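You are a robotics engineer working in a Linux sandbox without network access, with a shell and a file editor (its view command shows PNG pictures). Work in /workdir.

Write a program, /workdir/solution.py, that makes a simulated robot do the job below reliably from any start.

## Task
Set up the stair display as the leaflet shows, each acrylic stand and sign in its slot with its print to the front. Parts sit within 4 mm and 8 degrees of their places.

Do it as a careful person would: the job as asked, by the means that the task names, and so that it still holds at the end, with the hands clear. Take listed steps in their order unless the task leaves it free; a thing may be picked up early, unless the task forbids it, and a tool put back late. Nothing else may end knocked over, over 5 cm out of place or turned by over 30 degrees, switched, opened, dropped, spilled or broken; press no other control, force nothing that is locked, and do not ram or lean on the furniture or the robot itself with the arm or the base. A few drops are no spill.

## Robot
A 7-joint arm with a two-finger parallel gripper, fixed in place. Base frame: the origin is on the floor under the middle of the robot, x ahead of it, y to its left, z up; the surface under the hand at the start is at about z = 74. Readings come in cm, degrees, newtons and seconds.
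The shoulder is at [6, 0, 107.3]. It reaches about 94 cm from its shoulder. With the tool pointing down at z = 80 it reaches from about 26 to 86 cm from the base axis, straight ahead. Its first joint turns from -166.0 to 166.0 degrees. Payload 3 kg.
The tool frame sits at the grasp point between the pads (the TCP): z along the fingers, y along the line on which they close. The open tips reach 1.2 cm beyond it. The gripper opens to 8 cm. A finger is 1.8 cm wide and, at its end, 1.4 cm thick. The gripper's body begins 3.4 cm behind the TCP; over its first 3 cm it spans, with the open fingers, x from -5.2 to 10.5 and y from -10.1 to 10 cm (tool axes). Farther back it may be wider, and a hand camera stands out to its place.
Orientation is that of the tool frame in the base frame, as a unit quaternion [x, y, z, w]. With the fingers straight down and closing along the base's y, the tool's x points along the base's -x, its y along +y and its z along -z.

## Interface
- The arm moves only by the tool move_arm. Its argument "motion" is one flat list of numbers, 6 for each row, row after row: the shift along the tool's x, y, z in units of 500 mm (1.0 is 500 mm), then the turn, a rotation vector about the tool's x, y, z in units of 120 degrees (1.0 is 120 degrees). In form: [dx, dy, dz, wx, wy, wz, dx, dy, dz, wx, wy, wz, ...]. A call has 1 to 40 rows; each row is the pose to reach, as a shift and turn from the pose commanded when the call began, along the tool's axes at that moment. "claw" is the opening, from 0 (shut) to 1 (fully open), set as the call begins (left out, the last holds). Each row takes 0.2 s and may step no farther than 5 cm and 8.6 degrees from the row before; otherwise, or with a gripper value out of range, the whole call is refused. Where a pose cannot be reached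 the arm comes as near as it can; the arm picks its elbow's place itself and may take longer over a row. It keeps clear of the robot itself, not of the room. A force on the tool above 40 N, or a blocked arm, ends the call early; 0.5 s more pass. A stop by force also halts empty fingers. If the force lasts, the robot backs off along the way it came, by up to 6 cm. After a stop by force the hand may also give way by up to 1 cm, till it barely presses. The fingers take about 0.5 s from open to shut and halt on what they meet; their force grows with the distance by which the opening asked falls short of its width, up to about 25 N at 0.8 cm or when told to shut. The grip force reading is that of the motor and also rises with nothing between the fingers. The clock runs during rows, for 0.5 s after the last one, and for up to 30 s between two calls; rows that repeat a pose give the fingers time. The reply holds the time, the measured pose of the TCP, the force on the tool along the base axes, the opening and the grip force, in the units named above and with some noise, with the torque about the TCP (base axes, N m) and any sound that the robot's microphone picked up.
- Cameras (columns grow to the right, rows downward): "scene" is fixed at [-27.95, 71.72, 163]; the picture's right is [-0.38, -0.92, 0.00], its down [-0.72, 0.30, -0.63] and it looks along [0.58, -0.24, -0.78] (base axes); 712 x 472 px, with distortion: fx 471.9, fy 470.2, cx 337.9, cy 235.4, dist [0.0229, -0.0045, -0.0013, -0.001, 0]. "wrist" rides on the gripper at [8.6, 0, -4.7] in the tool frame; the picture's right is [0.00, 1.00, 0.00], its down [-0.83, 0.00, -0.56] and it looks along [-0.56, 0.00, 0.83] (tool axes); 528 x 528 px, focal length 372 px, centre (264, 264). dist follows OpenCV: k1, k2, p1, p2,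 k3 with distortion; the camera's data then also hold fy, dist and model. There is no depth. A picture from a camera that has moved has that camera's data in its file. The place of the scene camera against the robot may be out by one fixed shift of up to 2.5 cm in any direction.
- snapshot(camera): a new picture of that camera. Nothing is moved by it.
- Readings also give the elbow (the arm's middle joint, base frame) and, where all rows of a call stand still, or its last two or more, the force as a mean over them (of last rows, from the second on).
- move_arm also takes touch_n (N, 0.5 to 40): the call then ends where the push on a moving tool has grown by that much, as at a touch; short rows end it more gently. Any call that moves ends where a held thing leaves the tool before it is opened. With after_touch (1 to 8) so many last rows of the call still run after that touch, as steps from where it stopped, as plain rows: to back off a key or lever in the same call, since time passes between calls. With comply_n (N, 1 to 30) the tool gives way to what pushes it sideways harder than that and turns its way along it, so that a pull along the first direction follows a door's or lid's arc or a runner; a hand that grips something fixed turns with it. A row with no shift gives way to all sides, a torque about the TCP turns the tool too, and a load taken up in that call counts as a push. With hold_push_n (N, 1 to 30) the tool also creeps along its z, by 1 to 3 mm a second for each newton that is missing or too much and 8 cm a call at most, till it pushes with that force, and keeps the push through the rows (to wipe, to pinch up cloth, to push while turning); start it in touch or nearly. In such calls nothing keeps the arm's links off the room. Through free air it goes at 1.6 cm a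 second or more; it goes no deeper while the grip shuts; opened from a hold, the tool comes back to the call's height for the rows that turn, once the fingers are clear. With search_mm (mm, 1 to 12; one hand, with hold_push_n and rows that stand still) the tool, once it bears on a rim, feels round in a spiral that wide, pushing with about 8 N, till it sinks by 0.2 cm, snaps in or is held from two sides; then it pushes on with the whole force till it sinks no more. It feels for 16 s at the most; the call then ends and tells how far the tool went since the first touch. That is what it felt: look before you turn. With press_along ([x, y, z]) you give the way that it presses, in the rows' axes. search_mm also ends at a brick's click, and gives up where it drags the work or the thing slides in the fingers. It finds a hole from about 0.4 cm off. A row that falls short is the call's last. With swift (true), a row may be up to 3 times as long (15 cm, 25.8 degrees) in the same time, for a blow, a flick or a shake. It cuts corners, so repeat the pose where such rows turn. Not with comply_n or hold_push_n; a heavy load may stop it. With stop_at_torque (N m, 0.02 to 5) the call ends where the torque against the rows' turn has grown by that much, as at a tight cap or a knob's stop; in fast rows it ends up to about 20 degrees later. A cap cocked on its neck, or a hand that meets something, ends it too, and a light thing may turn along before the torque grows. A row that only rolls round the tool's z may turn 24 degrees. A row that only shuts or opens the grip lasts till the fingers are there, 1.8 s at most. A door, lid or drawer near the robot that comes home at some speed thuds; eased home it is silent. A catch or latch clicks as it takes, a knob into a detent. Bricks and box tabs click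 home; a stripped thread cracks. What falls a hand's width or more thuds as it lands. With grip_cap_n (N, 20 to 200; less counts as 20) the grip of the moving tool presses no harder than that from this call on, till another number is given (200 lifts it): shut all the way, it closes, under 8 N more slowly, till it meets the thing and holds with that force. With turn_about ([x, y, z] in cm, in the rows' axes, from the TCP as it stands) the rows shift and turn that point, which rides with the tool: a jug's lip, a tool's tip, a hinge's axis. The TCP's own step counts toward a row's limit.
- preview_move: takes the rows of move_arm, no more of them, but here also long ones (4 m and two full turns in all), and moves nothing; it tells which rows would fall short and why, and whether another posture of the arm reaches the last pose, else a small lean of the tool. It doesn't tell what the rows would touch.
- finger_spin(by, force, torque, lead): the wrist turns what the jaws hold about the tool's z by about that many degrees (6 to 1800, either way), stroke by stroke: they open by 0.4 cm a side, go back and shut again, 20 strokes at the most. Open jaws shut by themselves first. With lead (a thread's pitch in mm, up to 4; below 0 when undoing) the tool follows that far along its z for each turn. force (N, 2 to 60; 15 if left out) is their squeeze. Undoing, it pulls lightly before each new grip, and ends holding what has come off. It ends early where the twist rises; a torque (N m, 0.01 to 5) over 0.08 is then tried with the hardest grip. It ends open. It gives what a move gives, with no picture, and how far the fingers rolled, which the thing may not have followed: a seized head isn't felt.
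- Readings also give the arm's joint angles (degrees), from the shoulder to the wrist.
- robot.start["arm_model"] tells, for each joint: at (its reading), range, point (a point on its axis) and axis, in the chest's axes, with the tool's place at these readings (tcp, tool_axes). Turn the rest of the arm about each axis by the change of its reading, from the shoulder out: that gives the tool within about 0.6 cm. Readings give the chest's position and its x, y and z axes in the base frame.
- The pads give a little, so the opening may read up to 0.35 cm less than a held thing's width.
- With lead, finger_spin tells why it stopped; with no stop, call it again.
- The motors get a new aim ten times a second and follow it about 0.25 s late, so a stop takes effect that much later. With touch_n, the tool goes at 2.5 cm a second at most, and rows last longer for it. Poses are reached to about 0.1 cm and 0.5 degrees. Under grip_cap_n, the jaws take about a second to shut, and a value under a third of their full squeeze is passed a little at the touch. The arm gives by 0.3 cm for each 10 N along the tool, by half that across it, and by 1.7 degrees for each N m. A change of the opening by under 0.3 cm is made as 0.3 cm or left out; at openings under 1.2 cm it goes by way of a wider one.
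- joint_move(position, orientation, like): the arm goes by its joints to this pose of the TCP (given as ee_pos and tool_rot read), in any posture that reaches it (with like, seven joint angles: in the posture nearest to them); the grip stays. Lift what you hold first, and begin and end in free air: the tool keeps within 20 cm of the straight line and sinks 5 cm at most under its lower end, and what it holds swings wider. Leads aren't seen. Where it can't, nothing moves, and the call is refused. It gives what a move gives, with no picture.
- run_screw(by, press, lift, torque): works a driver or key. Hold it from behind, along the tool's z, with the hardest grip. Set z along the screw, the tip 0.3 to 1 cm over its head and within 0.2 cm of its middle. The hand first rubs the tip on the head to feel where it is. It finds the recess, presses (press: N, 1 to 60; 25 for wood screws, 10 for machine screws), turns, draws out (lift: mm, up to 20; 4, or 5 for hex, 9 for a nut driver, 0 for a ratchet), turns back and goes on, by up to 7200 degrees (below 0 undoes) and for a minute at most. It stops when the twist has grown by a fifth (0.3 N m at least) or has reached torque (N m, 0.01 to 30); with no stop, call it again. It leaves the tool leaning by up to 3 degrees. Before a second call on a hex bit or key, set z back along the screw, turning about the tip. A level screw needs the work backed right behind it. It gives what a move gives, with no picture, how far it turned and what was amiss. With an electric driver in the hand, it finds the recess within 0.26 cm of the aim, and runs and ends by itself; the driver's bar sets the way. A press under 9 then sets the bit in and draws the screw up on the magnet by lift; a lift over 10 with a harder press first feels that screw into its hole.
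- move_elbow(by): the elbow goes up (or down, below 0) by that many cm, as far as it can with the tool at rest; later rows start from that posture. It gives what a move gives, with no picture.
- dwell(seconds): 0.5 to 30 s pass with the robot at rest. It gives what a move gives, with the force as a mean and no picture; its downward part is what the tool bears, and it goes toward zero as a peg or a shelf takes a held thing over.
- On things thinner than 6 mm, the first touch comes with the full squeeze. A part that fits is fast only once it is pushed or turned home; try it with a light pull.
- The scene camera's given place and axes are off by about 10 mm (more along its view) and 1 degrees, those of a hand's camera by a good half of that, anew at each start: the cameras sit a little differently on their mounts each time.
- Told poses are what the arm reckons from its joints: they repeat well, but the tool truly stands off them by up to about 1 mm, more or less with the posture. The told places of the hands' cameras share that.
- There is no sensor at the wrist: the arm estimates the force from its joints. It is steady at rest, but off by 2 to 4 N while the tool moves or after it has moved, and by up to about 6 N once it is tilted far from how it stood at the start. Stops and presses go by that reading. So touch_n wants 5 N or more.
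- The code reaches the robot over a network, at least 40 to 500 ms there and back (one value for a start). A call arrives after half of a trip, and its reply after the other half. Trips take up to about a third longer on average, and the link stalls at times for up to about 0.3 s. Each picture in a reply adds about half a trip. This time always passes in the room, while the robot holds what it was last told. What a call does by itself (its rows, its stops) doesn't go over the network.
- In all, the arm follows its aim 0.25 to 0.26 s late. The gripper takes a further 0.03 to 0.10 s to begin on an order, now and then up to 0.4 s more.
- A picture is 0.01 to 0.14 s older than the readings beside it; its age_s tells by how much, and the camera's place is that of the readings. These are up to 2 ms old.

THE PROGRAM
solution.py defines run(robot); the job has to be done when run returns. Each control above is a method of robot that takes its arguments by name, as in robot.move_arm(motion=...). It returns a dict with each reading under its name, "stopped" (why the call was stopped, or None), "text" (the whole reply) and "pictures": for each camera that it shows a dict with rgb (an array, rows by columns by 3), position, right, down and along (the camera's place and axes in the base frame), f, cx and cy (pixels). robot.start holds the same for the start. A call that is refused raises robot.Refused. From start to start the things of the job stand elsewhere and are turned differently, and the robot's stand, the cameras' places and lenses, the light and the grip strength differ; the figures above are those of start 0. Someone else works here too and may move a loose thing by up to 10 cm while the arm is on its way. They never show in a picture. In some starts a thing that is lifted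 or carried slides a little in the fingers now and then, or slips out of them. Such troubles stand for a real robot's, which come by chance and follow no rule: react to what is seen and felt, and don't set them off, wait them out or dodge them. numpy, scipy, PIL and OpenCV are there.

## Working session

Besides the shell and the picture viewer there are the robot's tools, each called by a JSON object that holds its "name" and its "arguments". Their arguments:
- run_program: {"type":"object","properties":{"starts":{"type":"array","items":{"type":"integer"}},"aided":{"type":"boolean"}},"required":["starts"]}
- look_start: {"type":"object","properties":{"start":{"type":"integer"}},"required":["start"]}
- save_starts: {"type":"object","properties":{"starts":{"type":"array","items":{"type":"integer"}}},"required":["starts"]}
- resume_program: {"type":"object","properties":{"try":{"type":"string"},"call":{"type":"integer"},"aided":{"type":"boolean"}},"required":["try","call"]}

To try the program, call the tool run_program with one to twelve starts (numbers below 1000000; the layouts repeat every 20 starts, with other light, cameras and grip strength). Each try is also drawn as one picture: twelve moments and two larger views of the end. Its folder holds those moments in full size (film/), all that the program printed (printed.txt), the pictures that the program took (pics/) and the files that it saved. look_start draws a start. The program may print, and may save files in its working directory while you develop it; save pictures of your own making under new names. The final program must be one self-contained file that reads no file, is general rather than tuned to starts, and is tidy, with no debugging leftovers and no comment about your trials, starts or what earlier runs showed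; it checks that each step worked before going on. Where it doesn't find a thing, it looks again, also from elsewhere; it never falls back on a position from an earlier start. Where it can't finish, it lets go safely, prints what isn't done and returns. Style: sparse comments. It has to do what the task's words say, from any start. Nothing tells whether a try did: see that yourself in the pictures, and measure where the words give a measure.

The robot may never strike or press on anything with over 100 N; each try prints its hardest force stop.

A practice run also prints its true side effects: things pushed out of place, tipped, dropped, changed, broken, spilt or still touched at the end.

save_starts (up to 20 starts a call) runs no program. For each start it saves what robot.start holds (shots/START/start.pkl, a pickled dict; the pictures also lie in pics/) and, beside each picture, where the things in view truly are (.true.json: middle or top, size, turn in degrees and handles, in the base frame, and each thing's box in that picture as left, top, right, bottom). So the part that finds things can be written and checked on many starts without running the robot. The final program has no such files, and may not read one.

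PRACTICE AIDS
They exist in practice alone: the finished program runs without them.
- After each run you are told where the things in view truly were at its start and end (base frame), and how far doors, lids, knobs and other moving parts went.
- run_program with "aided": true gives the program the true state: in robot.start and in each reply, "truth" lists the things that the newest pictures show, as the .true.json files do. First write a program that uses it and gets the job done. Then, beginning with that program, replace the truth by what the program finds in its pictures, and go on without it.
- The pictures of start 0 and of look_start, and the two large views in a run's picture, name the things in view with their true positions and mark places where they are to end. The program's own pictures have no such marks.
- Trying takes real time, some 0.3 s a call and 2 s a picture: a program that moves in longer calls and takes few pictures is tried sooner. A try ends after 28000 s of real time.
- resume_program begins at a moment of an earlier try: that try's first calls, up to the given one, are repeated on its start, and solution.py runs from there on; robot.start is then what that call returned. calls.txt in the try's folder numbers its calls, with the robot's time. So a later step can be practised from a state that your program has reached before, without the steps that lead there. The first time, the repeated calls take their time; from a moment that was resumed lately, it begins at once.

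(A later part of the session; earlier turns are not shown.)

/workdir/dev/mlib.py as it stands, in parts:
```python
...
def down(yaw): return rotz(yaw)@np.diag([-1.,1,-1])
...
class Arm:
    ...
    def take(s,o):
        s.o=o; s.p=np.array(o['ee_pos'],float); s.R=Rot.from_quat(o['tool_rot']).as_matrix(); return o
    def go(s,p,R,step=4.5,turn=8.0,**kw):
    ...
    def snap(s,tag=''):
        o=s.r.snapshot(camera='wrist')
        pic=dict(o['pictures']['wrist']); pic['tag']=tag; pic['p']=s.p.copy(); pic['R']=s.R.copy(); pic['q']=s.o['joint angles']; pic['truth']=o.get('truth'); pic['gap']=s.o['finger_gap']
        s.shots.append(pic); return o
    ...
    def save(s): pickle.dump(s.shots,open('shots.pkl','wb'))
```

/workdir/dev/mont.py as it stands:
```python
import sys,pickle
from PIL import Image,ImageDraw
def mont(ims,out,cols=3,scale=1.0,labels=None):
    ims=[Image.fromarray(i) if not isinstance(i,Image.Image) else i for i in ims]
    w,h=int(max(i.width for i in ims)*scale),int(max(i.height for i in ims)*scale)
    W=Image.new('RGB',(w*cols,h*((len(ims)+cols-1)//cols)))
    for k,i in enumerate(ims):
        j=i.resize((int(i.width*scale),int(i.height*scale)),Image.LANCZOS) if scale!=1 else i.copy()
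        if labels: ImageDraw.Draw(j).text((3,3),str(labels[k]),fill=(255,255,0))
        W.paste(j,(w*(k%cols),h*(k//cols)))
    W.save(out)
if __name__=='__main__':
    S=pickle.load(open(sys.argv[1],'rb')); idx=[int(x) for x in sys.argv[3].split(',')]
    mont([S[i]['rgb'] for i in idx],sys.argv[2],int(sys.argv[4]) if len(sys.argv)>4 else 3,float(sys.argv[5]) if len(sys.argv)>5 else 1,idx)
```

View /workdir/v/a.png

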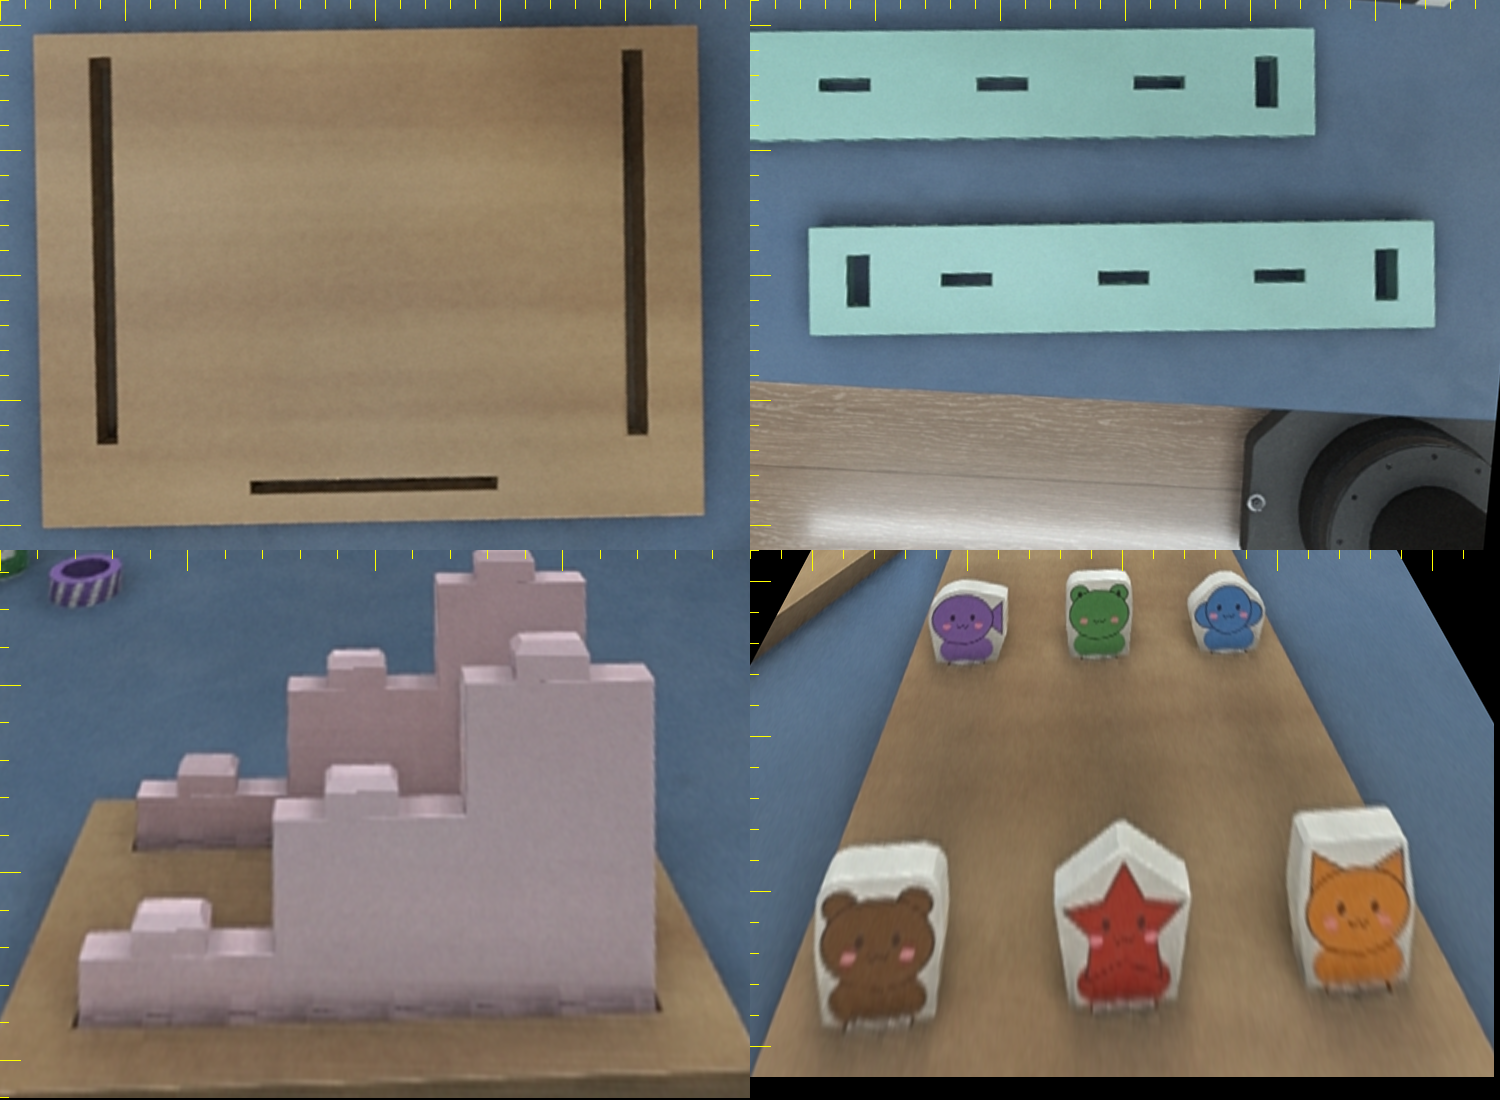

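```bash
cd /workdir; cat > dev/geo1.py <<'E'
import numpy as np,cv2,pickle,sys
from scipy.optimize import least_squares
from scipy.ndimage import map_coordinates
from scipy.spatial.transform import Rotation as Rot
S=pickle.load(open(sys.argv[1] if len(sys.argv)>1 else 'runs/003_start2/shots.pkl','rb'))
def rot(v): return Rot.from_rotvec(v).as_matrix()
def cam(s,m):
    R=np.array([s['right'],s['down'],s['along']]).T
    return s['position']+R@m[:3], R@rot(m[3:6])
def proj(s,m,P,f=372.2):
    p,R=cam(s,m); c=(P-p)@R
    return f*c[...,:2]/c[...,2:]+263.5
def rectsegs(cx,cy,w,h,z,hole):
    c=[(-1,-1),(1,-1),(1,1),(-1,1)]
    if hole: c=c[::-1]
    P=np.array([[cx+a*w/2,cy+b*h/2,z] for a,b in c])
    return [(P[i],P[(i+1)%4]) for i in range(4)]
def base(g):
    return rectsegs(0,0,27+g[6],20+g[6],0,0)+rectsegs(-g[0],g[1],g[2],g[3],0,1)+rectsegs(g[0],g[1],g[2],g[3],0,1)+rectsegs(0,g[4],g[7],g[5],0,1)
def shelf(g):
    return rectsegs(0,0,25.6+g[6],4.4+g[6],0,0)+sum([rectsegs(k*g[0],0,g[1],g[2],0,1) for k in (-1,1)],[])+sum([rectsegs(k*g[3],0,g[4],g[5],0,1) for k in (-1,0,1)],[])
def place(segs,o): 
    return np.array(segs)@rot([0,0,o[3]]).T+o[:3]
def measure(s,m,segs,ch,L):
    im=s['rgb'][...,ch].astype(float); out=[]
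    p,R=cam(s,m)
    for k,(a,b) in enumerate(segs):
        ua,ub=proj(s,m,a),proj(s,m,b); n=np.linalg.norm(ub-ua)
        if n<4 or n>2000: continue
        t=(ub-ua)/n
        inn=np.cross([0,0,1],b-a); mid=(a+b)/2
        nn=np.array([-t[1],t[0]])
        if (proj(s,m,mid+inn*1e-3)-proj(s,m,mid))@nn<0: nn=-nn
        ts=np.arange(2,n-2+1e-6,2.5) if n>7 else np.array([n/2])
        d=np.arange(-L,L+.01,.25)
        for tt in ts:
            c=ua+t*tt
            if not(8<c[0]<520 and 8<c[1]<520) or (c[1]>365 and (c[0]<130 or c[0]>398)): continue
            q=c+d[:,None]*nn
            pr=map_coordinates(im,[q[:,1],q[:,0]],order=1)
            g=pr[4:]-pr[:-4]; i=g.argmax()
            if i<3 or i>len(g)-4 or g[i]<12: continue
            w=np.clip(g[max(i-5,0):i+6]-g[i]*.5,0,None); x=(w*d[2:-2][max(i-5,0):i+6]).sum()/w.sum()
            out.append((k,*(c+x*nn)))
    return np.array(out)
def res(s,m,segs,M,f=372.2):
    uv=proj(s,m,segs,f)[M[:,0].astype(int)]; t=uv[:,1]-uv[:,0]; t/=np.linalg.norm(t,axis=1)[:,None]
    d=M[:,1:]-uv[:,0]; return d[:,0]*t[:,1]-d[:,1]*t[:,0]
if __name__=='__main__':
  for name,fn,g0,o,idx,ch in [('base',base,[10.8,1.4,.86,15.66,-8.4,.56,0,10.06],[61.3,16.9,76.2,np.radians(-39)],range(1,11),0),
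     ('shelf',shelf,[10.8,.9,2.1,6.4,2.06,.56,0],[42.4,50.7,75,np.radians(-86)],[23,24,25,26],1)]:
    idx=list(idx); o=np.array(o); g=np.array(g0); ms=np.zeros((len(idx),6))
    for j,i in enumerate(idx):
        for L in (14,10,6,4,3):
            sg=place(fn(g),o); M=measure(S[i],ms[j],sg if L<7 else sg[:4],ch,L)
            ms[j]=least_squares(lambda m:np.r_[res(S[i],m,sg,M),m[:3]*1,m[3:]*50],ms[j],loss='soft_l1',f_scale=.5).x
    for it in range(2):
        Ms=[measure(S[i],ms[j],place(fn(g),o),ch,2.5) for j,i in enumerate(idx)]
        def F(x):
            sg=place(fn(x[:len(g)]),o); mm=x[len(g):-1].reshape(-1,6)
            return np.concatenate([res(S[i],mm[j],sg,Ms[j],x[-1]) for j,i in enumerate(idx)]+[[x[6]*1e3]])
        r=least_squares(F,np.r_[g,ms.ravel(),372.2],loss='soft_l1',f_scale=.3,x_scale='jac'); g=r.x[:len(g)]; ms=r.x[len(g):-1].reshape(-1,6)
    print(name,g.round(3),'f',r.x[-1],'rms',np.std(r.fun),np.median(abs(r.fun)))
    print(np.c_[ms[:,:3],np.degrees(ms[:,3:])].round(2))
    def G(x):
        sg=place(fn(g),x[6:10])
        return np.concatenate([res(S[i],x[:6],sg,Ms[j]) for j,i in enumerate(idx)])
    r=least_squares(G,np.r_[np.zeros(6),o],loss='soft_l1',f_scale=.5,x_scale='jac')
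    print('mount',r.x[:3].round(3),np.degrees(r.x[3:6]).round(3),'obj',r.x[6:9].round(3),np.degrees(r.x[9]),'rms',np.std(r.fun))
    for j,i in enumerate(idx):
        q=least_squares(lambda x:res(S[i],r.x[:6],place(fn(g),x),Ms[j]),r.x[6:10],loss='soft_l1',f_scale=.3)
        print(i,(q.x-r.x[6:10])[:3].round(3),np.degrees(q.x[3]-r.x[9]).round(3),np.std(q.fun).round(3),S[i]['q'])
E
python3 dev/geo1.py
```

```text
base [10.788 12.713  0.906 -7.347 -8.511  0.54   0.    10.087] f 372.8740927315878 rms 0.14794610884061568 0.09362962779405137
[[ 0.28  0.07 -0.57 -0.04 -0.79  0.96]
 [ 0.27  0.11 -0.58 -0.02 -0.78  0.96]
 [ 0.2   0.13 -0.55 -0.04 -0.62  0.94]
 [ 0.29  0.09 -0.61 -0.1  -0.67  0.98]
 [ 0.28  0.   -0.54 -0.3  -0.61  1.  ]
 [ 0.42  0.05 -0.56 -0.33 -0.74  0.93]
 [ 0.25  0.03 -0.56 -0.2  -0.51  1.05]
 [ 0.22  0.14 -0.51 -0.09 -0.84  0.97]
 [ 0.25  0.25 -0.48  0.01 -0.84  0.94]
 [ 0.2   0.15 -0.54 -0.11 -0.75  0.94]]
mount [ 0.254  0.221 -0.53 ] [-0.02  -0.667  0.824] obj [61.383 16.969 76.239] -38.84724625331736 rms 0.30194393050544965
1 [0.007 0.002 0.054] 0.022 0.127 [36.6, -9.1, -17.7, 139.2, -3.6, 49.6, 11.3]
2 [ 0.015  0.    -0.002] -0.0 0.13 [33.2, 20.2, -18.4, 104.1, 8.1, 76.2, 1.6]
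3 [-0.01  -0.035 -0.002] -0.04 0.154 [27.1, 40.3, -16.5, 73.3, 11.4, 100.5, 0.2]
4 [-0.002 -0.01  -0.02 ] 0.01 0.143 [29.6, 2.9, -17.5, 128.3, -2.8, 51.5, -46.4]
5 [-0.022 -0.026 -0.005] 0.01 0.251 [25.3, 10.3, -15.4, 119.3, -1.8, 51.3, -88.9]
6 [-0.001  0.014 -0.028] -0.018 0.282 [20.8, 16.4, -9.5, 111.1, -1.0, 50.0, -127.8]
7 [-0.008  0.026 -0.006] 0.048 0.167 [41.5, 16.7, -18.3, 115.3, -22.4, 56.6, -62.2]
8 [0.011 0.029 0.043] 0.052 0.168 [46.4, 5.9, -23.6, 124.9, 8.1, 52.2, 58.0]
9 [0.01  0.011 0.049] 0.026 0.139 [51.5, 14.1, -29.0, 115.9, 14.0, 51.8, 94.2]
10 [-0.007  0.003 -0.003] -0.013 0.156 [30.4, 25.0, -22.3, 105.0, 29.2, 71.2, 34.0]
shelf [10.817  0.923  2.112  6.408  2.089  0.547 -0.   ] f 374.368674950945 rms 0.15484004504122417 0.10649782292554955
[[ 0.16  0.08 -0.63 -0.35 -0.61  0.67]
 [ 0.22  0.36 -0.66  0.32 -0.65  0.6 ]
 [-0.11  0.07 -0.64 -0.15  0.02  0.97]
 [-0.1   0.1  -0.63 -0.11  0.04  0.61]]
mount [ 0.158  0.068 -0.488] [-0.234 -0.465  0.357] obj [42.371 50.723 74.952] -85.70937373941157 rms 0.20780456563898486
23 [-0.01   0.011  0.018] 0.054 0.153 [61.1, 27.4, -6.4, 104.0, 8.4, 51.5, 50.1]
24 [-0.001 -0.012 -0.029] -0.025 0.141 [44.1, 51.5, -0.3, 62.4, 21.9, 90.4, 39.3]
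25 [-0.007  0.01   0.003] 0.032 0.205 [44.5, 26.6, 7.4, 105.2, -7.4, 52.3, -34.1]
26 [ 0.008 -0.009  0.013] -0.045 0.143 [59.5, 61.2, 0.9, 44.4, -16.9, 102.3, -29.4]
```

```bash
cd /workdir; cat >> dev/mlib.py <<'E'
def _fine(s,p,R,n=2,**kw):
    for i in range(n): o=s.go(p,R,**kw)
    return o
def _claw(s,w,**kw):
    o=s.take(s.r.move_arm(motion=[0.]*12,claw=w/8,**kw)); print('claw',w,o['finger_gap'],o['grip_force'],o['contact_force'],o['clock']); return o
def _scene(s,tag=''):
    o=s.r.snapshot(camera='scene')
    pic=dict(o['pictures']['scene']); pic['tag']=tag; pic['p']=s.p.copy(); pic['R']=s.R.copy(); pic['truth']=o.get('truth'); pic['gap']=s.o['finger_gap']
    s.shots.append(pic)
Arm.fine=_fine; Arm.claw=_claw; Arm.scene=_scene
E
cat > dev/ex2.py <<'E'
def run(robot):
    a=Arm(robot)
    T={t['name']:t for t in robot.start['truth']}
    c=robot.start['pictures']['scene']
    print(c['position'],c['along'])
    a.go([45,10,115],down(0))
    P=np.array([30,58,118.])
    az=np.arctan2(*(P-c['position'])[1::-1])
    for k in (2,1,0):
        a.go(P,down(az+k*np.pi/2+(0 if k else 0.0))); a.scene('hand')
    a.go(P,down(az+np.pi/2))
    for k in (1,):
        R=rot(np.array([-np.sin(az),np.cos(az),0])*np.radians(35))@down(az+np.pi/2)
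        a.go(P+[0,0,3],R); a.scene('hand')
        R=rot(np.array([-np.sin(az),np.cos(az),0])*np.radians(80))@down(az+np.pi/2)
        a.go(P+[0,0,3],R); a.scene('hand')
    a.go([45,10,110],down(0))
    t=T['bear acrylic stand']; yaw=np.radians(-85.7); p=np.array(t['centre'])
    R=down(yaw)
    a.claw(0); a.snap('shut'); a.claw(2.5); a.snap('open2.5')
    p[2]=80.2
    a.go(p+[0,0,6],R); a.fine(p+[0,0,3],R); a.snap('above'); a.fine(p,R); a.snap('at')
    a.claw(0); a.snap('grip')
    o=a.go(p+[0,0,3],R,step=.5); print(o['text']); a.snap('lifted')
    a.go(p+[0,0,25],R); a.snap('high')
    a.go(P+[0,0,3],down(az+np.pi/2)); a.scene('held')
    a.go(p+[0,0,25],R); a.fine(p+[0,0,1.5],R); a.snap('back')
    o=a.go(p,R,step=.3,touch_n=6); print(o['text']); a.snap('back in')
    a.claw(2.5); a.go(p+[0,0,8],R)
    t=T['star acrylic stand']; p=np.array(t['centre']); p[2]=79.3
    R=down(yaw+np.pi/2)
    a.claw(6)
    a.go(p+[0,0,8],R); a.fine(p+[0,0,4],R); a.snap('above'); a.fine(p,R); a.snap('at')
    a.claw(0); a.snap('grip')
    o=a.go(p+[0,0,3],R,step=.5); print(o['text']); a.snap('lifted')
    a.go(p+[0,0,25],R); a.snap('high')
    a.fine(p+[0,0,1.5],R); a.snap('back')
    o=a.go(p,R,step=.3,touch_n=6); print(o['text']); a.snap('back in')
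    a.claw(6); a.go(p+[0,0,20],R)
    p=np.array([42.38,50.72,75.4]); R=down(np.radians(-85.7+180))
    a.go(p+[0,0,20],R); a.claw(6.5); a.fine(p+[0,0,3],R); a.snap('above'); a.fine(p,R); a.claw(0); a.snap('grip')
    o=a.go(p+[0,0,3],R,step=.5); print(o['text']); a.snap('lifted')
    a.go(p+[0,0,15],R); a.snap('high')
    a.go(p+[0,0,1],R); o=a.go(p-[0,0,.5],R,step=.3,touch_n=6); print(o['text']); a.claw(6.5); a.go(p+[0,0,15],R)
    a.save()
E
cat dev/mlib.py dev/ex2.py > solution.py
```

```text
(no output)
```

{"name": "run_program", "arguments": {"starts": [2], "aided": true}}

```text
start 2: the program ran to its end; ended at 99 s after 78 calls; force stops 0; side effects: none; picture: runs/004_start2/film.png
truly, at the start (base frame, cm): display base middle [61.3, 16.9, 75.1], turned -39.0 degrees; stepped side panel middle [68.4, 53.9, 80.6], turned -89.0 degrees; stepped side panel middle [74.4, 54.0, 80.6], turned -89.0 degrees; slotted shelf middle [42.4, 50.7, 74.5], turned -86.0 degrees; slotted shelf middle [50.0, 56.1, 74.5], turned -86.0 degrees; slotted shelf middle [62.4, 49.5, 74.5], turned -90.0 degrees; frog acrylic stand middle [59.4, -16.3, 77.9], turned -86.0 degrees; price sign middle [67.5, -23.7, 77.7], turned -86.0 degrees; bird acrylic stand middle [66.2, -7.8, 77.7], turned -86.0 degrees; cat acrylic stand middle [52.5, -24.9, 78.0], turned -86.0 degrees; rabbit acrylic stand middle [66.9, -15.7, 78.3], turned -86.0 degrees; bear acrylic stand middle [51.3, -8.9, 77.9], turned -86.0 degrees; cloud acrylic stand middle [60.0, -24.3, 77.7], turned -86.0 degrees; star acrylic stand middle [51.9, -16.9, 78.0], turned -86.0 degrees; fish acrylic stand middle [58.8, -8.4, 77.7], turned -86.0 degrees; name plate middle [74.1, -15.2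, 77.0], turned -86.0 degrees
truly, at the end (base frame, cm): display base middle [61.3, 16.9, 75.1], turned -39.0 degrees; stepped side panel middle [68.4, 53.9, 80.6], turned -89.0 degrees; stepped side panel middle [74.4, 54.0, 80.6], turned -89.0 degrees; slotted shelf middle [42.4, 50.7, 74.5], turned -86.0 degrees; slotted shelf middle [50.0, 56.1, 74.5], turned -86.0 degrees; slotted shelf middle [62.4, 49.5, 74.5], turned -90.0 degrees; cat acrylic stand middle [52.6, -24.9, 78.0], turned -85.0 degrees; rabbit acrylic stand middle [66.9, -15.8, 78.3], turned -85.0 degrees; small slotted block middle [71.4, 53.9, 75.1], turned -89.0 degrees
> [42.46 50.7  78.4 ] rot err [ 0.01 -0.16  0.17] None [] q [36.3, 40.1, 18.1, 108.7, -20.5, 34.2, -26.6] t 85.5 0.81
go [42.38 50.72 78.4 ] -> [42.3  50.71 78.4 ] rot err [ 0.24  0.09 -0.32] None [] q [36.7, 40.0, 17.8, 108.7, -21.0, 34.3, -26.5] t 86.4 0.45
go [42.38 50.72 75.4 ] -> [42.42 50.73 75.41] rot err [0.24 0.09 0.17] None [] q [37.8, 43.8, 16.3, 107.2, -22.2, 32.0, -25.3] t 87.6 0.58
go [42.38 50.72 75.4 ] -> [42.47 50.75 75.42] rot err [-0.41  0.07  0.17] None [] q [37.2, 44.0, 16.9, 106.9, -21.6, 32.4, -26.1] t 88.4 0.47
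claw 0 4.36 31.8 [-0.2, -1.3, -0.1] 89.6
go [42.38 50.72 78.4 ] -> [42.31 50.77 78.37] rot err [ 0.24  0.09 -0.32] None [] q [36.6, 40.1, 18.0, 108.7, -21.1, 34.3, -26.5] t 91.7 1.98
clock: 91.7
ee_pos: [42.31, 50.77, 78.37]
tool_rot: [0.735, -0.678, 0.002, -0.001]
contact_force: [-0.3, 0.1, -2.0]
wrist_torque: [-0.07, 0.01, -0.11]
finger_gap: 4.36
grip_force: 32.1
joint angles: [36.6, 40.1, 18.0, 108.7, -21.1, 34.3, -26.5]
elbow: [25.6, 17.78, 126.41]
joints allow a turn about the tool's z of: [190.0, -200.0]
chest position: [-0.02, 0.01, 107.31]
chest axes: [[1.0, 0.0, 0.0], [0.0, 1.0, 0.0], [0.0, 0.0, 1.0]]
go [42.38 50.72 90.4 ] -> [42.38 50.59 90.36] rot err [-0.01  0.16  0.17] None [] q [32.3, 26.7, 23.5, 110.4, -14.6, 45.9, -30.3] t 93.2 1.28
go [42.38 50.72 76.4 ] -> [42.44 50.89 76.52] rot err [ 0.1  -0.4   0.09] None [] q [36.7, 42.7, 17.6, 107.7, -21.9, 32.5, -25.7] t 94.8 1.58
go [42.38 50.72 74.9 ] -> [42.34 50.74 75.42] rot err [-0.07 -0.25  0.17] stopped in row 6: the force on the tool changed by as much as was asked; the commanded pose now lies on the row's line, as far along as the tool got [] q [37.0, 43.9, 17.1, 107.3, -22.3, 31.9, -25.5] t 96.7 2.25
clock: 96.7
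ee_pos: [42.34, 50.74, 75.42]
tool_rot: [0.732, -0.681, -0.002, -0.001]
contact_force: [-1.1, -0.1, -1.0]
wrist_torque: [-0.13, -0.14, -0.07]
finger_gap: 4.36
grip_force: 32.5
joint angles: [37.0, 43.9, 17.1, 107.3, -22.3, 31.9, -25.5]
elbow: [26.62, 18.5, 124.59]
joints allow a turn about the tool's z of: [190.0, -200.0]
chest position: [-0.02, 0.01, 107.31]
chest axes: [[1.0, 0.0, 0.0], [0.0, 1.0, 0.0], [0.0, 0.0, 1.0]]
stopped in row 6: the force on the tool changed by as much as was asked; the commanded pose now lies on the row's line, as far along as the tool got
claw 6.5 6.46 0.1 [-1.2, -0.1, -0.9] 98.0
go [42.38 50.72 90.4 ] -> [42.39 50.69 90.37] rot err [-0.09  0.24 -0.32] None [] q [31.9, 27.0, 24.0, 110.0, -15.0, 46.3, -30.5] t 99.4 0.76
```

```bash
cd /workdir; grep -v "^chest\|^elbow\|^joint\|^tool_rot\|^clock" runs/004_start2/printed.txt | cut -c1-150 | head -90; python3 - <<'E'
import pickle,sys
sys.path.insert(0,'dev')
from mont import mont
S=pickle.load(open('runs/004_start2/shots.pkl','rb'))
print([(i,s['tag']) for i,s in enumerate(S)])
mont([s['rgb'] for s in S if s['tag'] in('hand','held')],'v/a.png',2)
E
```

```text
[  6.68  85.26 141.99] [ 0.4864 -0.6294 -0.606 ]
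go [ 45.  10. 115.] -> [ 45.07   9.94 115.04] rot err [ 0.11 -0.11 -0.23] None [] q [28.2, -28.8, -11.7, 135.1, -5.9, 73.3, 19.4] t 3.4 1.67
go [ 30.  58. 118.] -> [ 30.21  58.06 118.08] rot err [-0.1   0.05  0.09] None [] q [58.9, 12.7, 9.6, 86.0, -2.1, 81.6, -61.7] t 7.5 2.07
go [ 30.  58. 118.] -> [ 29.96  58.07 117.97] rot err [-0.14 -0.29  0.05] None [] q [67.4, 12.1, 0.3, 86.9, -0.1, 80.7, 27.2] t 11.6 1.84
go [ 30.  58. 118.] -> [ 29.98  57.99 118.01] rot err [0.3  0.11 0.24] None [] q [71.3, 12.4, -4.3, 86.3, 1.2, 81.5, 116.5] t 14.8 1.54
go [ 30.  58. 118.] -> [ 30.02  57.99 117.99] rot err [ 0.07  0.15 -0.06] None [] q [68.2, 12.4, -0.7, 86.3, 0.1, 81.5, 26.8] t 18.1 1.59
go [ 30.  58. 121.] -> [ 30.02  57.98 121.1 ] rot err [-0.03 -0.41 -0.44] None [] q [59.8, 3.8, -0.8, 99.6, 35.9, 68.1, 6.8] t 19.7 0.86
go [ 30.  58. 121.] -> [ 30.01  58.   121.05] rot err [-0.02  0.04  0.39] None [] q [52.9, 4.6, -2.1, 112.0, 85.7, 76.6, -24.8] t 21.7 0.99
go [ 45.  10. 110.] -> [ 44.94   9.93 109.87] rot err [-0.34 -0.23  0.11] None [] q [19.7, -27.1, -4.9, 141.9, -2.3, 64.9, 16.3] t 25.0 1.55
claw 0 0.0 23.1 [-0.1, 0.2, 0.0] 26.4
claw 2.5 2.5 0.1 [0.0, 0.1, -0.1] 27.9
go [51.3 -8.9 86.2] -> [51.21 -8.88 86.23] rot err [0.07 0.25 0.33] None [] q [0.0, 8.2, -10.7, 145.0, 3.6, 27.2, 72.2] t 30.9 1.45
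go [51.3 -8.9 83.2] -> [51.36 -8.92 83.15] rot err [ 0.01 -0.32 -0.48] None [] q [-0.2, 13.3, -9.9, 144.5, 5.2, 22.4, 70.6] t 31.8 0.46
go [51.3 -8.9 83.2] -> [51.27 -8.89 83.27] rot err [ 0.01 -0.32  0.  ] None [] q [-0.1, 13.0, -10.1, 144.7, 5.2, 22.5, 71.1] t 32.6 0.44
go [51.3 -8.9 80.2] -> [51.31 -8.91 80.15] rot err [0.32 0.17 0.09] None [] q [-1.5, 18.3, -8.2, 143.6, 8.3, 18.8, 68.6] t 33.7 0.5
go [51.3 -8.9 80.2] -> [51.3  -8.9  80.16] rot err [-0.26  0.4   0.  ] None [] q [-2.1, 18.2, -7.7, 143.8, 9.0, 18.3, 67.8] t 34.5 0.74
claw 0 0.44 32.2 [1.1, -1.3, 0.0] 35.9
go [51.3 -8.9 83.2] -> [51.26 -8.93 83.2 ] rot err [ 0.09 -0.24  0.  ] None [] q [0.0, 13.1, -10.2, 144.7, 5.5, 22.6, 70.7] t 38.2 2.54
ee_pos: [51.26, -8.93, 83.2]
contact_force: [-1.2, -1.5, -1.0]
wrist_torque: [0.1, -0.17, -0.02]
finger_gap: 0.43
grip_force: 31.8
go [ 51.3  -8.9 105.2] -> [ 51.29  -8.94 105.25] rot err [0.24 0.09 0.17] None [] q [0.5, -13.6, -11.3, 136.3, -3.1, 57.3, 77.0] t 40.1 1.78
go [ 30.  58. 121.] -> [ 29.72  57.87 121.2 ] rot err [-0.32 -0.12 -0.06] None [] q [47.0, 13.2, 24.1, 81.9, -5.2, 85.8, 30.3] t 44.1 4.27
go [ 51.3  -8.9 105.2] -> [ 51.61  -8.82 105.38] rot err [-0.4  -0.26 -0.32] None [] q [0.2, -13.5, -10.7, 136.2, -3.0, 56.7, 76.9] t 49.0 5.15
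go [51.3 -8.9 81.7] -> [51.22 -8.95 81.74] rot err [-0.01  0.16  0.17] None [] q [1.5, 15.6, -11.2, 144.4, 8.8, 20.5, 68.3] t 51.6 2.67
go [51.3 -8.9 81.7] -> [51.33 -8.87 81.7 ] rot err [0.   0.   0.17] None [] q [1.6, 15.8, -11.2, 144.2, 8.8, 20.6, 68.5] t 52.4 1.13
go [51.3 -8.9 80.2] -> [51.32 -8.96 80.46] rot err [-0.01  0.16 -0.16] stopped in row 6: the force on the tool changed by as much as was asked; the co
ee_pos: [51.32, -8.96, 80.46]
contact_force: [1.0, -0.4, 0.6]
wrist_torque: [0.04, -0.08, 0.02]
finger_gap: 0.43
grip_force: 31.7
stopped in row 6: the force on the tool changed by as much as was asked; the commanded pose now lies on the row's line, as far along as the tool got
claw 2.5 2.54 0.2 [0.3, -0.3, -0.2] 56.1
go [51.3 -8.9 88.2] -> [51.26 -8.86 88.23] rot err [ 0.17 -0.32 -0.16] None [] q [3.8, 5.2, -14.5, 145.0, 1.9, 30.1, 73.2] t 57.1 0.58
claw 6 6.03 0.0 [0.7, -1.3, -0.7] 58.4
go [ 51.9 -16.9  87.3] -> [ 51.91 -16.83  87.27] rot err [-0.12  0.22  0.06] None [] q [-10.6, 10.2, -9.3, 139.5, 3.2, 30.7, -26.7] t 61.4 1.54
go [ 51.9 -16.9  83.3] -> [ 51.91 -16.92  83.26] rot err [-0.11 -0.23  0.4 ] None [] q [-11.4, 16.1, -8.1, 139.4, 5.7, 24.6, -28.3] t 62.2 0.47
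go [ 51.9 -16.9  83.3] -> [ 51.89 -16.99  83.38] rot err [ 0.01 -0.34 -0.06] None [] q [-11.5, 15.9, -8.1, 139.5, 5.7, 24.6, -28.9] t 63.1 0.72
go [ 51.9 -16.9  79.3] -> [ 51.91 -16.81  79.26] rot err [ 0.22  0.24 -0.17] None [] q [-12.1, 22.4, -6.9, 138.3, 7.0, 19.6, -29.5] t 64.1 0.5
go [ 51.9 -16.9  79.3] -> [ 51.85 -16.94  79.34] rot err [ 0.22  0.24 -0.06] None [] q [-12.2, 22.3, -6.9, 138.4, 7.0, 19.7, -29.6] t 65.0 0.46
claw 0 4.47 32.5 [0.4, 0.5, 0.2] 66.9
go [ 51.9 -16.9  82.3] -> [ 51.9  -16.86  82.23] rot err [ 0.01 -0.23 -0.06] None [] q [-11.8, 17.7, -7.6, 139.3, 6.0, 23.1, -28.9] t 69.0 1.96
ee_pos: [51.9, -16.86, 82.23]
contact_force: [0.0, 0.1, 0.3]
wrist_torque: [-0.06, 0.01, -0.1]
finger_gap: 4.47
grip_force: 32.1
go [ 51.9 -16.9 104.3] -> [ 51.9  -16.81 104.37] rot err [0.45 0.13 0.06] None [] q [-10.0, -8.4, -9.7, 132.4, -2.2, 55.9, -22.7] t 70.8 1.7
go [ 51.9 -16.9  80.8] -> [ 52.01 -16.8   80.68] rot err [-0.01  0.23 -0.06] None [] q [-11.5, 20.2, -7.5, 138.5, 6.8, 21.8, -29.3] t 72.9 1.86
go [ 51.9 -16.9  80.8] -> [ 51.85 -16.88  80.85] rot err [-0.34 -0.24  0.06] None [] q [-12.2, 19.8, -7.1, 138.9, 7.5, 21.6, -30.1] t 73.7 0.74
go [ 51.9 -16.9  79.3] -> [ 51.92 -16.97  79.34] rot err [ 0.11  0.   -0.06] None [] q [-12.2, 22.3, -6.9, 138.3, 7.6, 19.6, -30.1] t 75.8 2.08
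ee_pos: [51.92, -16.97, 79.34]
contact_force: [-0.5, -0.2, -0.8]
wrist_torque: [0.0, 0.05, 0.01]
finger_gap: 4.47
grip_force: 32.6
claw 6 5.97 0.1 [-0.4, -0.6, -0.8] 77.2
go [ 51.9 -16.9  99.3] -> [ 51.8  -16.86  99.24] rot err [ 0.23  0.01 -0.06] None [] q [-9.6, -4.3, -10.5, 136.1, -1.3, 48.0, -23.6] t 78.9 0.89
go [42.38 50.72 95.4 ] -> [42.58 50.77 95.75] rot err [-0.32 -0.01  0.09] None [] q [31.5, 22.2, 24.6, 108.2, -11.1, 52.2, -32.8] t 82.7 2.03
claw 6.5 6.47 0.0 [0.2, -1.2, -1.1] 84.0
go [42.38 50.72 78.4 ] -> [42.46 50.7  78.4 ] rot err [ 0.01 -0.16  0.17] None [] q [36.3, 40.1, 18.1, 108.7, -20.5, 34.2, -26.6] t 85.5 0.81
go [42.38 50.72 78.4 ] -> [42.3  50.71 78.4 ] rot err [ 0.24  0.09 -0.32] None [] q [36.7, 40.0, 17.8, 108.7, -21.0, 34.3, -26.5] t 86.4 0.45
go [42.38 50.72 75.4 ] -> [42.42 50.73 75.41] rot err [0.24 0.09 0.17] None [] q [37.8, 43.8, 16.3, 107.2, -22.2, 32.0, -25.3] t 87.6 0.58
go [42.38 50.72 75.4 ] -> [42.47 50.75 75.42] rot err [-0.41  0.07  0.17] None [] q [37.2, 44.0, 16.9, 106.9, -21.6, 32.4, -26.1] t 88.4 0.47
claw 0 4.36 31.8 [-0.2, -1.3, -0.1] 89.6
go [42.38 50.72 78.4 ] -> [42.31 50.77 78.37] rot err [ 0.24  0.09 -0.32] None [] q [36.6, 40.1, 18.0, 108.7, -21.1, 34.3, -26.5] t 91.7 1.98
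ee_pos: [42.31, 50.77, 78.37]
contact_force: [-0.3, 0.1, -2.0]
wrist_torque: [-0.07, 0.01, -0.11]
finger_gap: 4.36
grip_force: 32.1
go [42.38 50.72 90.4 ] -> [42.38 50.59 90.36] rot err [-0.01  0.16  0.17] None [] q [32.3, 26.7, 23.5, 110.4, -14.6, 45.9, -30.3] t 93.2 1.28
go [42.38 50.72 76.4 ] -> [42.44 50.89 76.52] rot err [ 0.1  -0.4   0.09] None [] q [36.7, 42.7, 17.6, 107.7, -21.9, 32.5, -25.7] t 94.8 1.58
go [42.38 50.72 74.9 ] -> [42.34 50.74 75.42] rot err [-0.07 -0.25  0.17] stopped in row 6: the force on the tool changed by as much as was asked; the
ee_pos: [42.34, 50.74, 75.42]
contact_force: [-1.1, -0.1, -1.0]
wrist_torque: [-0.13, -0.14, -0.07]
finger_gap: 4.36
grip_force: 32.5
stopped in row 6: the force on the tool changed by as much as was asked; the commanded pose now lies on the row's line, as far along as the tool got
claw 6.5 6.46 0.1 [-1.2, -0.1, -0.9] 98.0
go [42.38 50.72 90.4 ] -> [42.39 50.69 90.37] rot err [-0.09  0.24 -0.32] None [] q [31.9, 27.0, 24.0, 110.0, -15.0, 46.3, -30.5] t 99.4 0.76
[(0, 'hand'), (1, 'hand'), (2, 'hand'), (3, 'hand'), (4, 'hand'), (5, 'shut'), (6, 'open2.5'), (7, 'above'), (8, 'at'), (9, 'grip'), (10, 'lifted'), (11, 'high'), (12, 'held'), (13, 'back'), (14, 'back in'), (15, 'above'), (16, 'at'), (17, 'grip'), (18, 'lifted'), (19, 'high'), (20, 'back'), (21, 'back in'), (22, 'above'), (23, 'grip'), (24, 'lifted'), (25, 'high')]
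```

View /workdir/v/a.png

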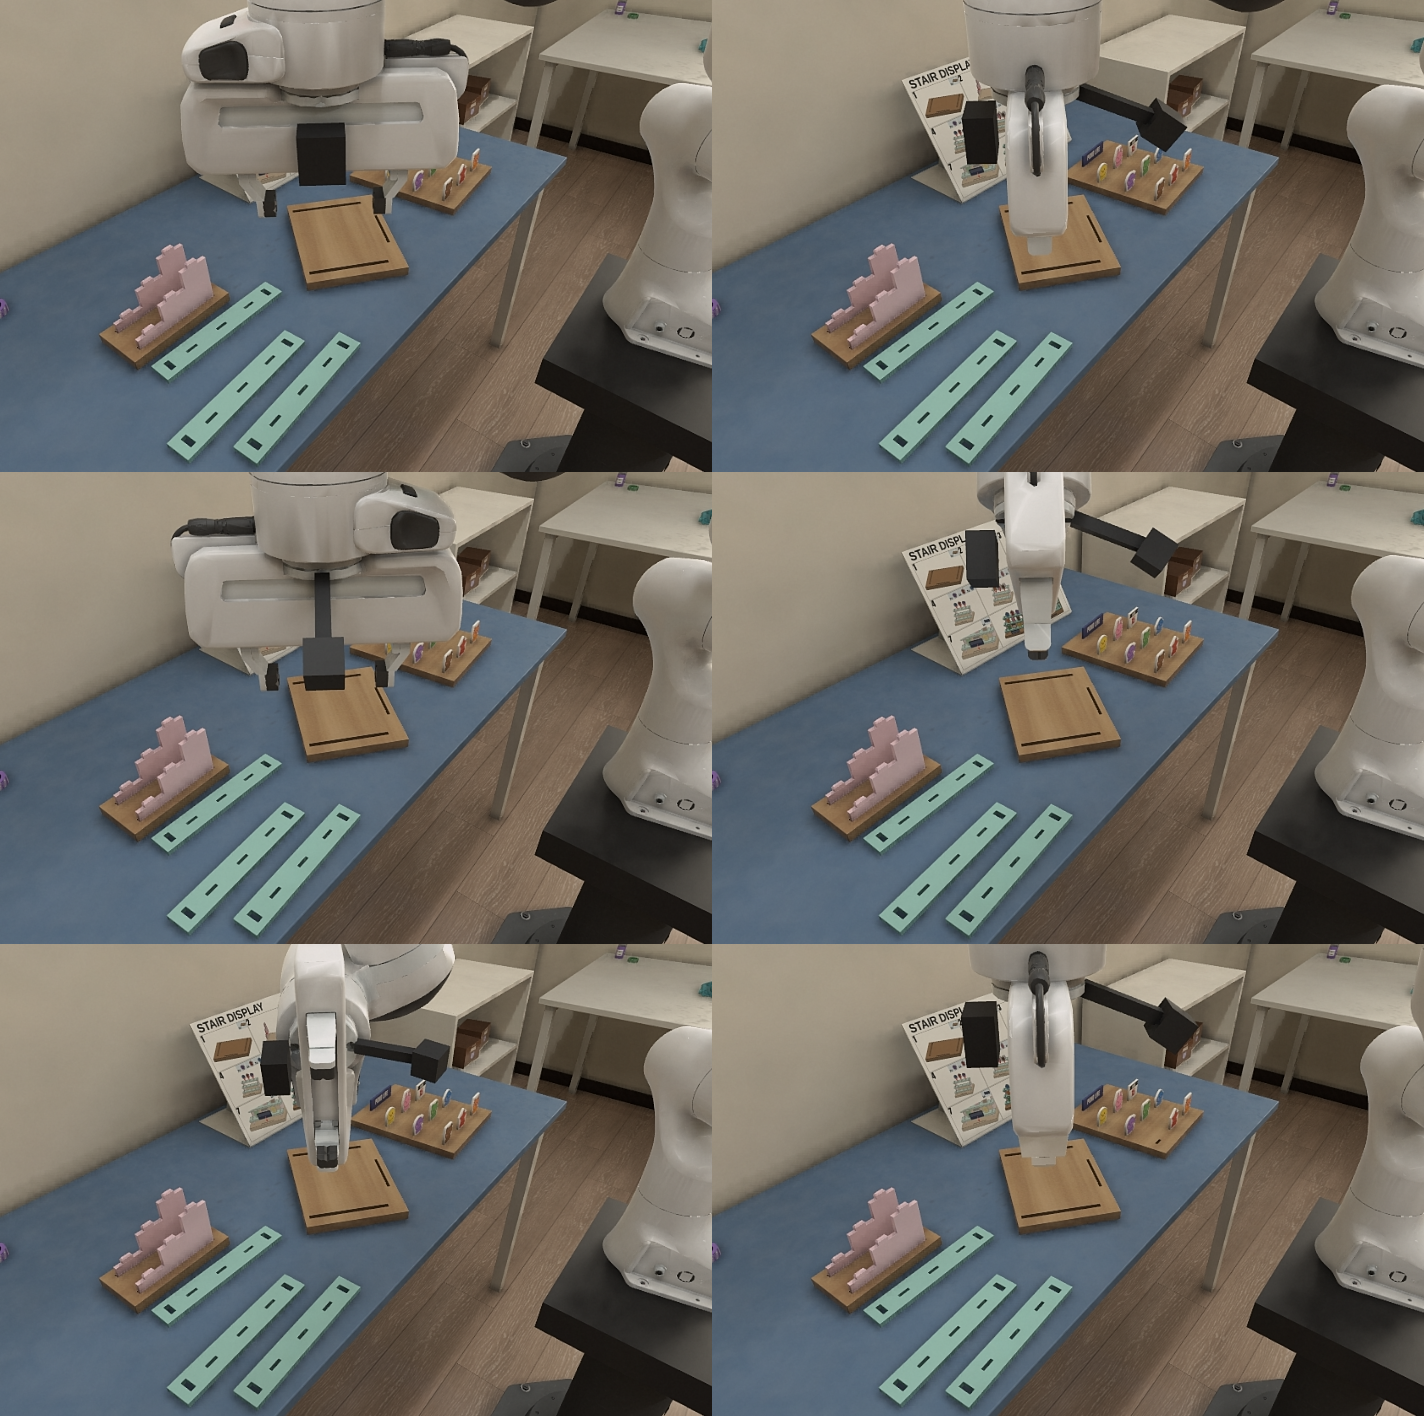

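```bash
cd /workdir; python3 dev/mont.py runs/004_start2/shots.pkl v/a.png 5,7,8,10,13,15,18,20,24
```

```text
(no output)
```

View /workdir/v/a.png

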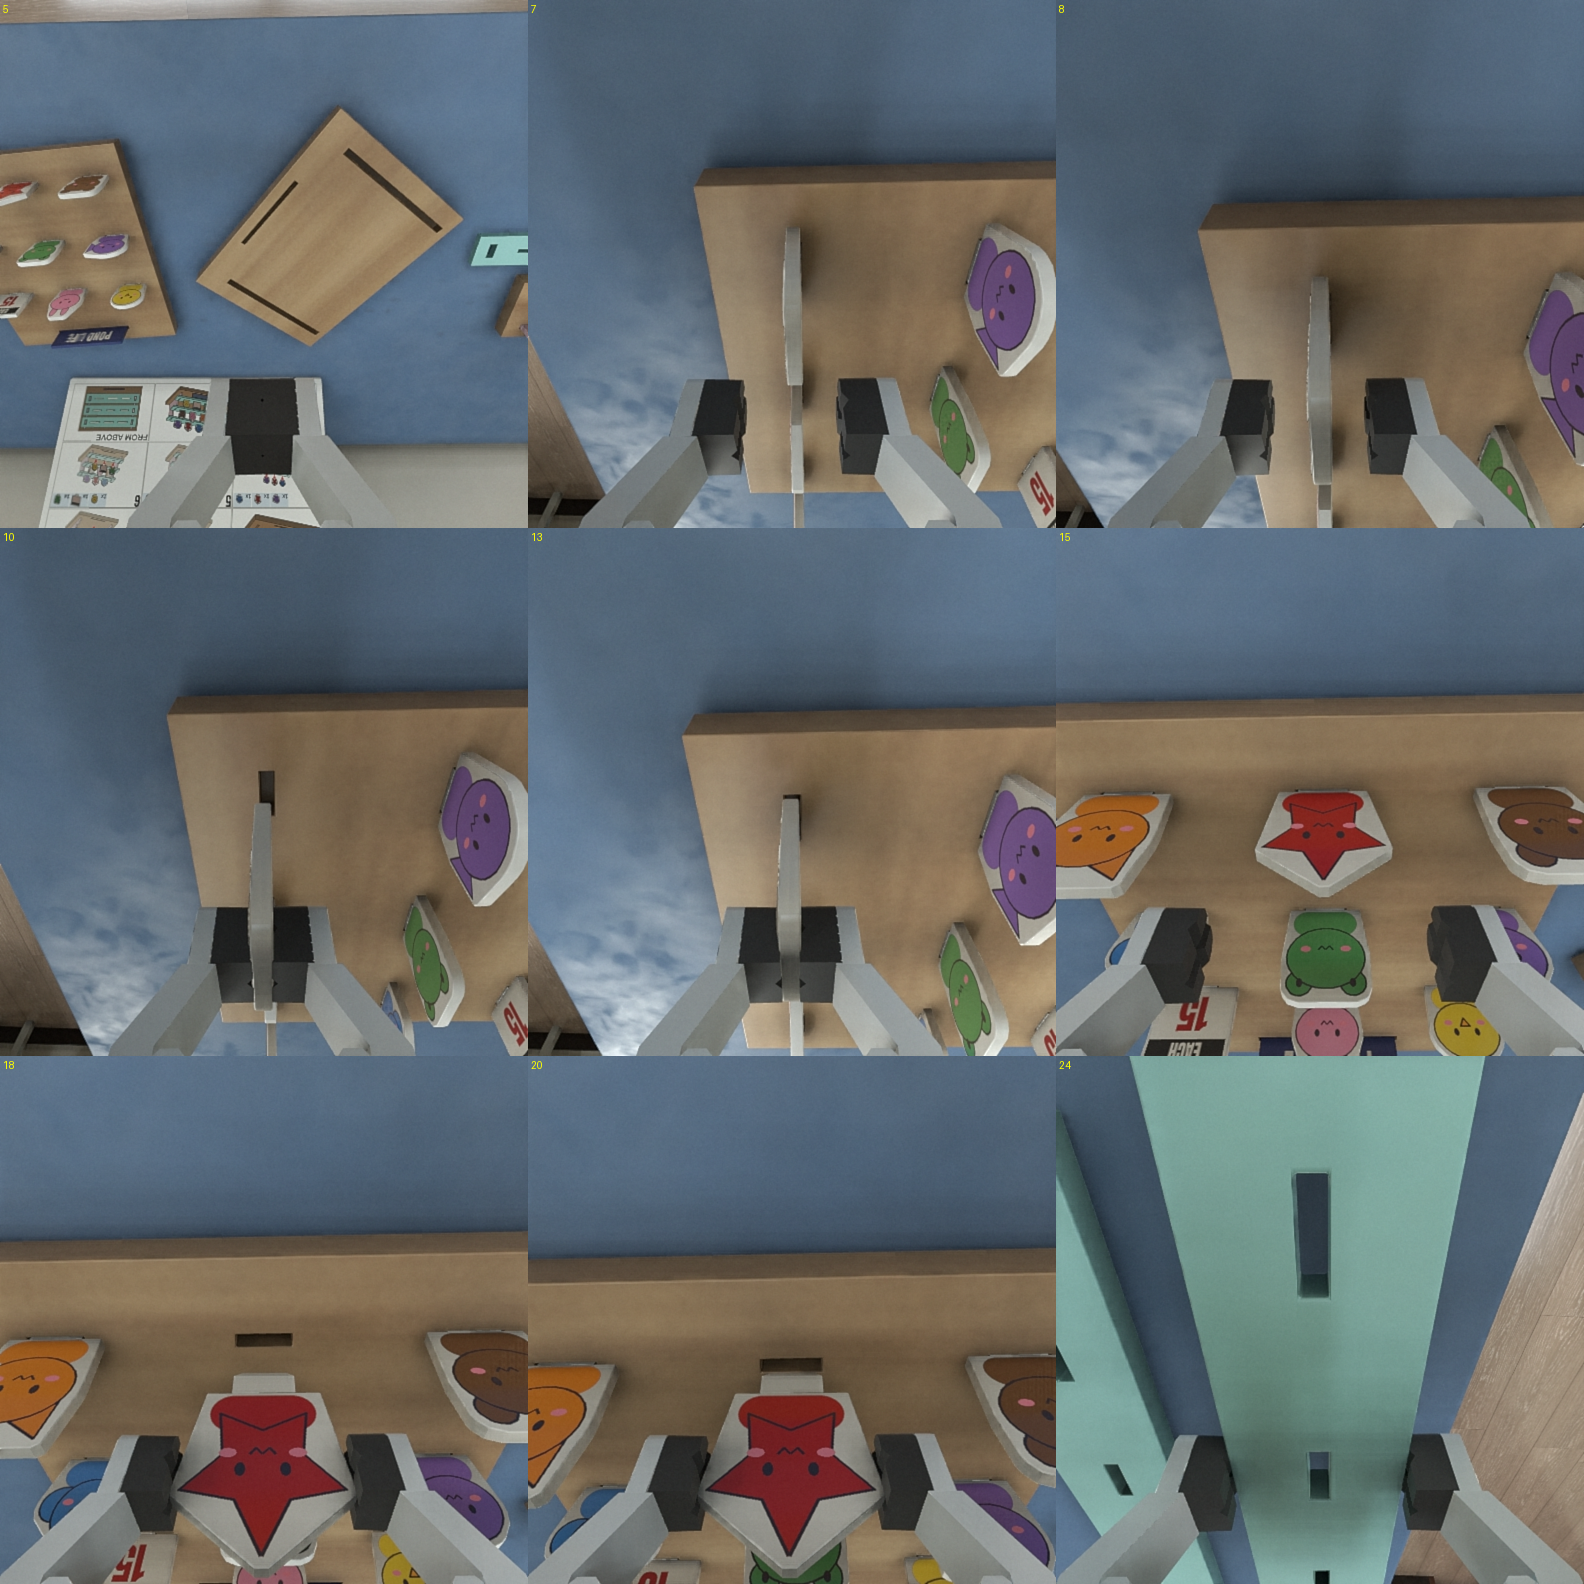

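```bash
cd /workdir; python3 - <<'E'
import pickle,sys,cv2
sys.path.insert(0,'dev')
from mont import mont
S=pickle.load(open('runs/004_start2/shots.pkl','rb'))
S3=pickle.load(open('runs/003_start2/shots.pkl','rb'))
def z(s,x,y,r=65): return cv2.resize(s['rgb'][y-r:y+r,x-r:x+r],(520,520),interpolation=cv2.INTER_CUBIC)
mont([z(S[18],264,315),z(S[19],264,315),z(S[10],264,275),z(S[24],258,180,75),z(S3[18],195,315,45),z(S3[21],195,215,50)],'v/a.png',3)
E
```

```text
(no output)
```

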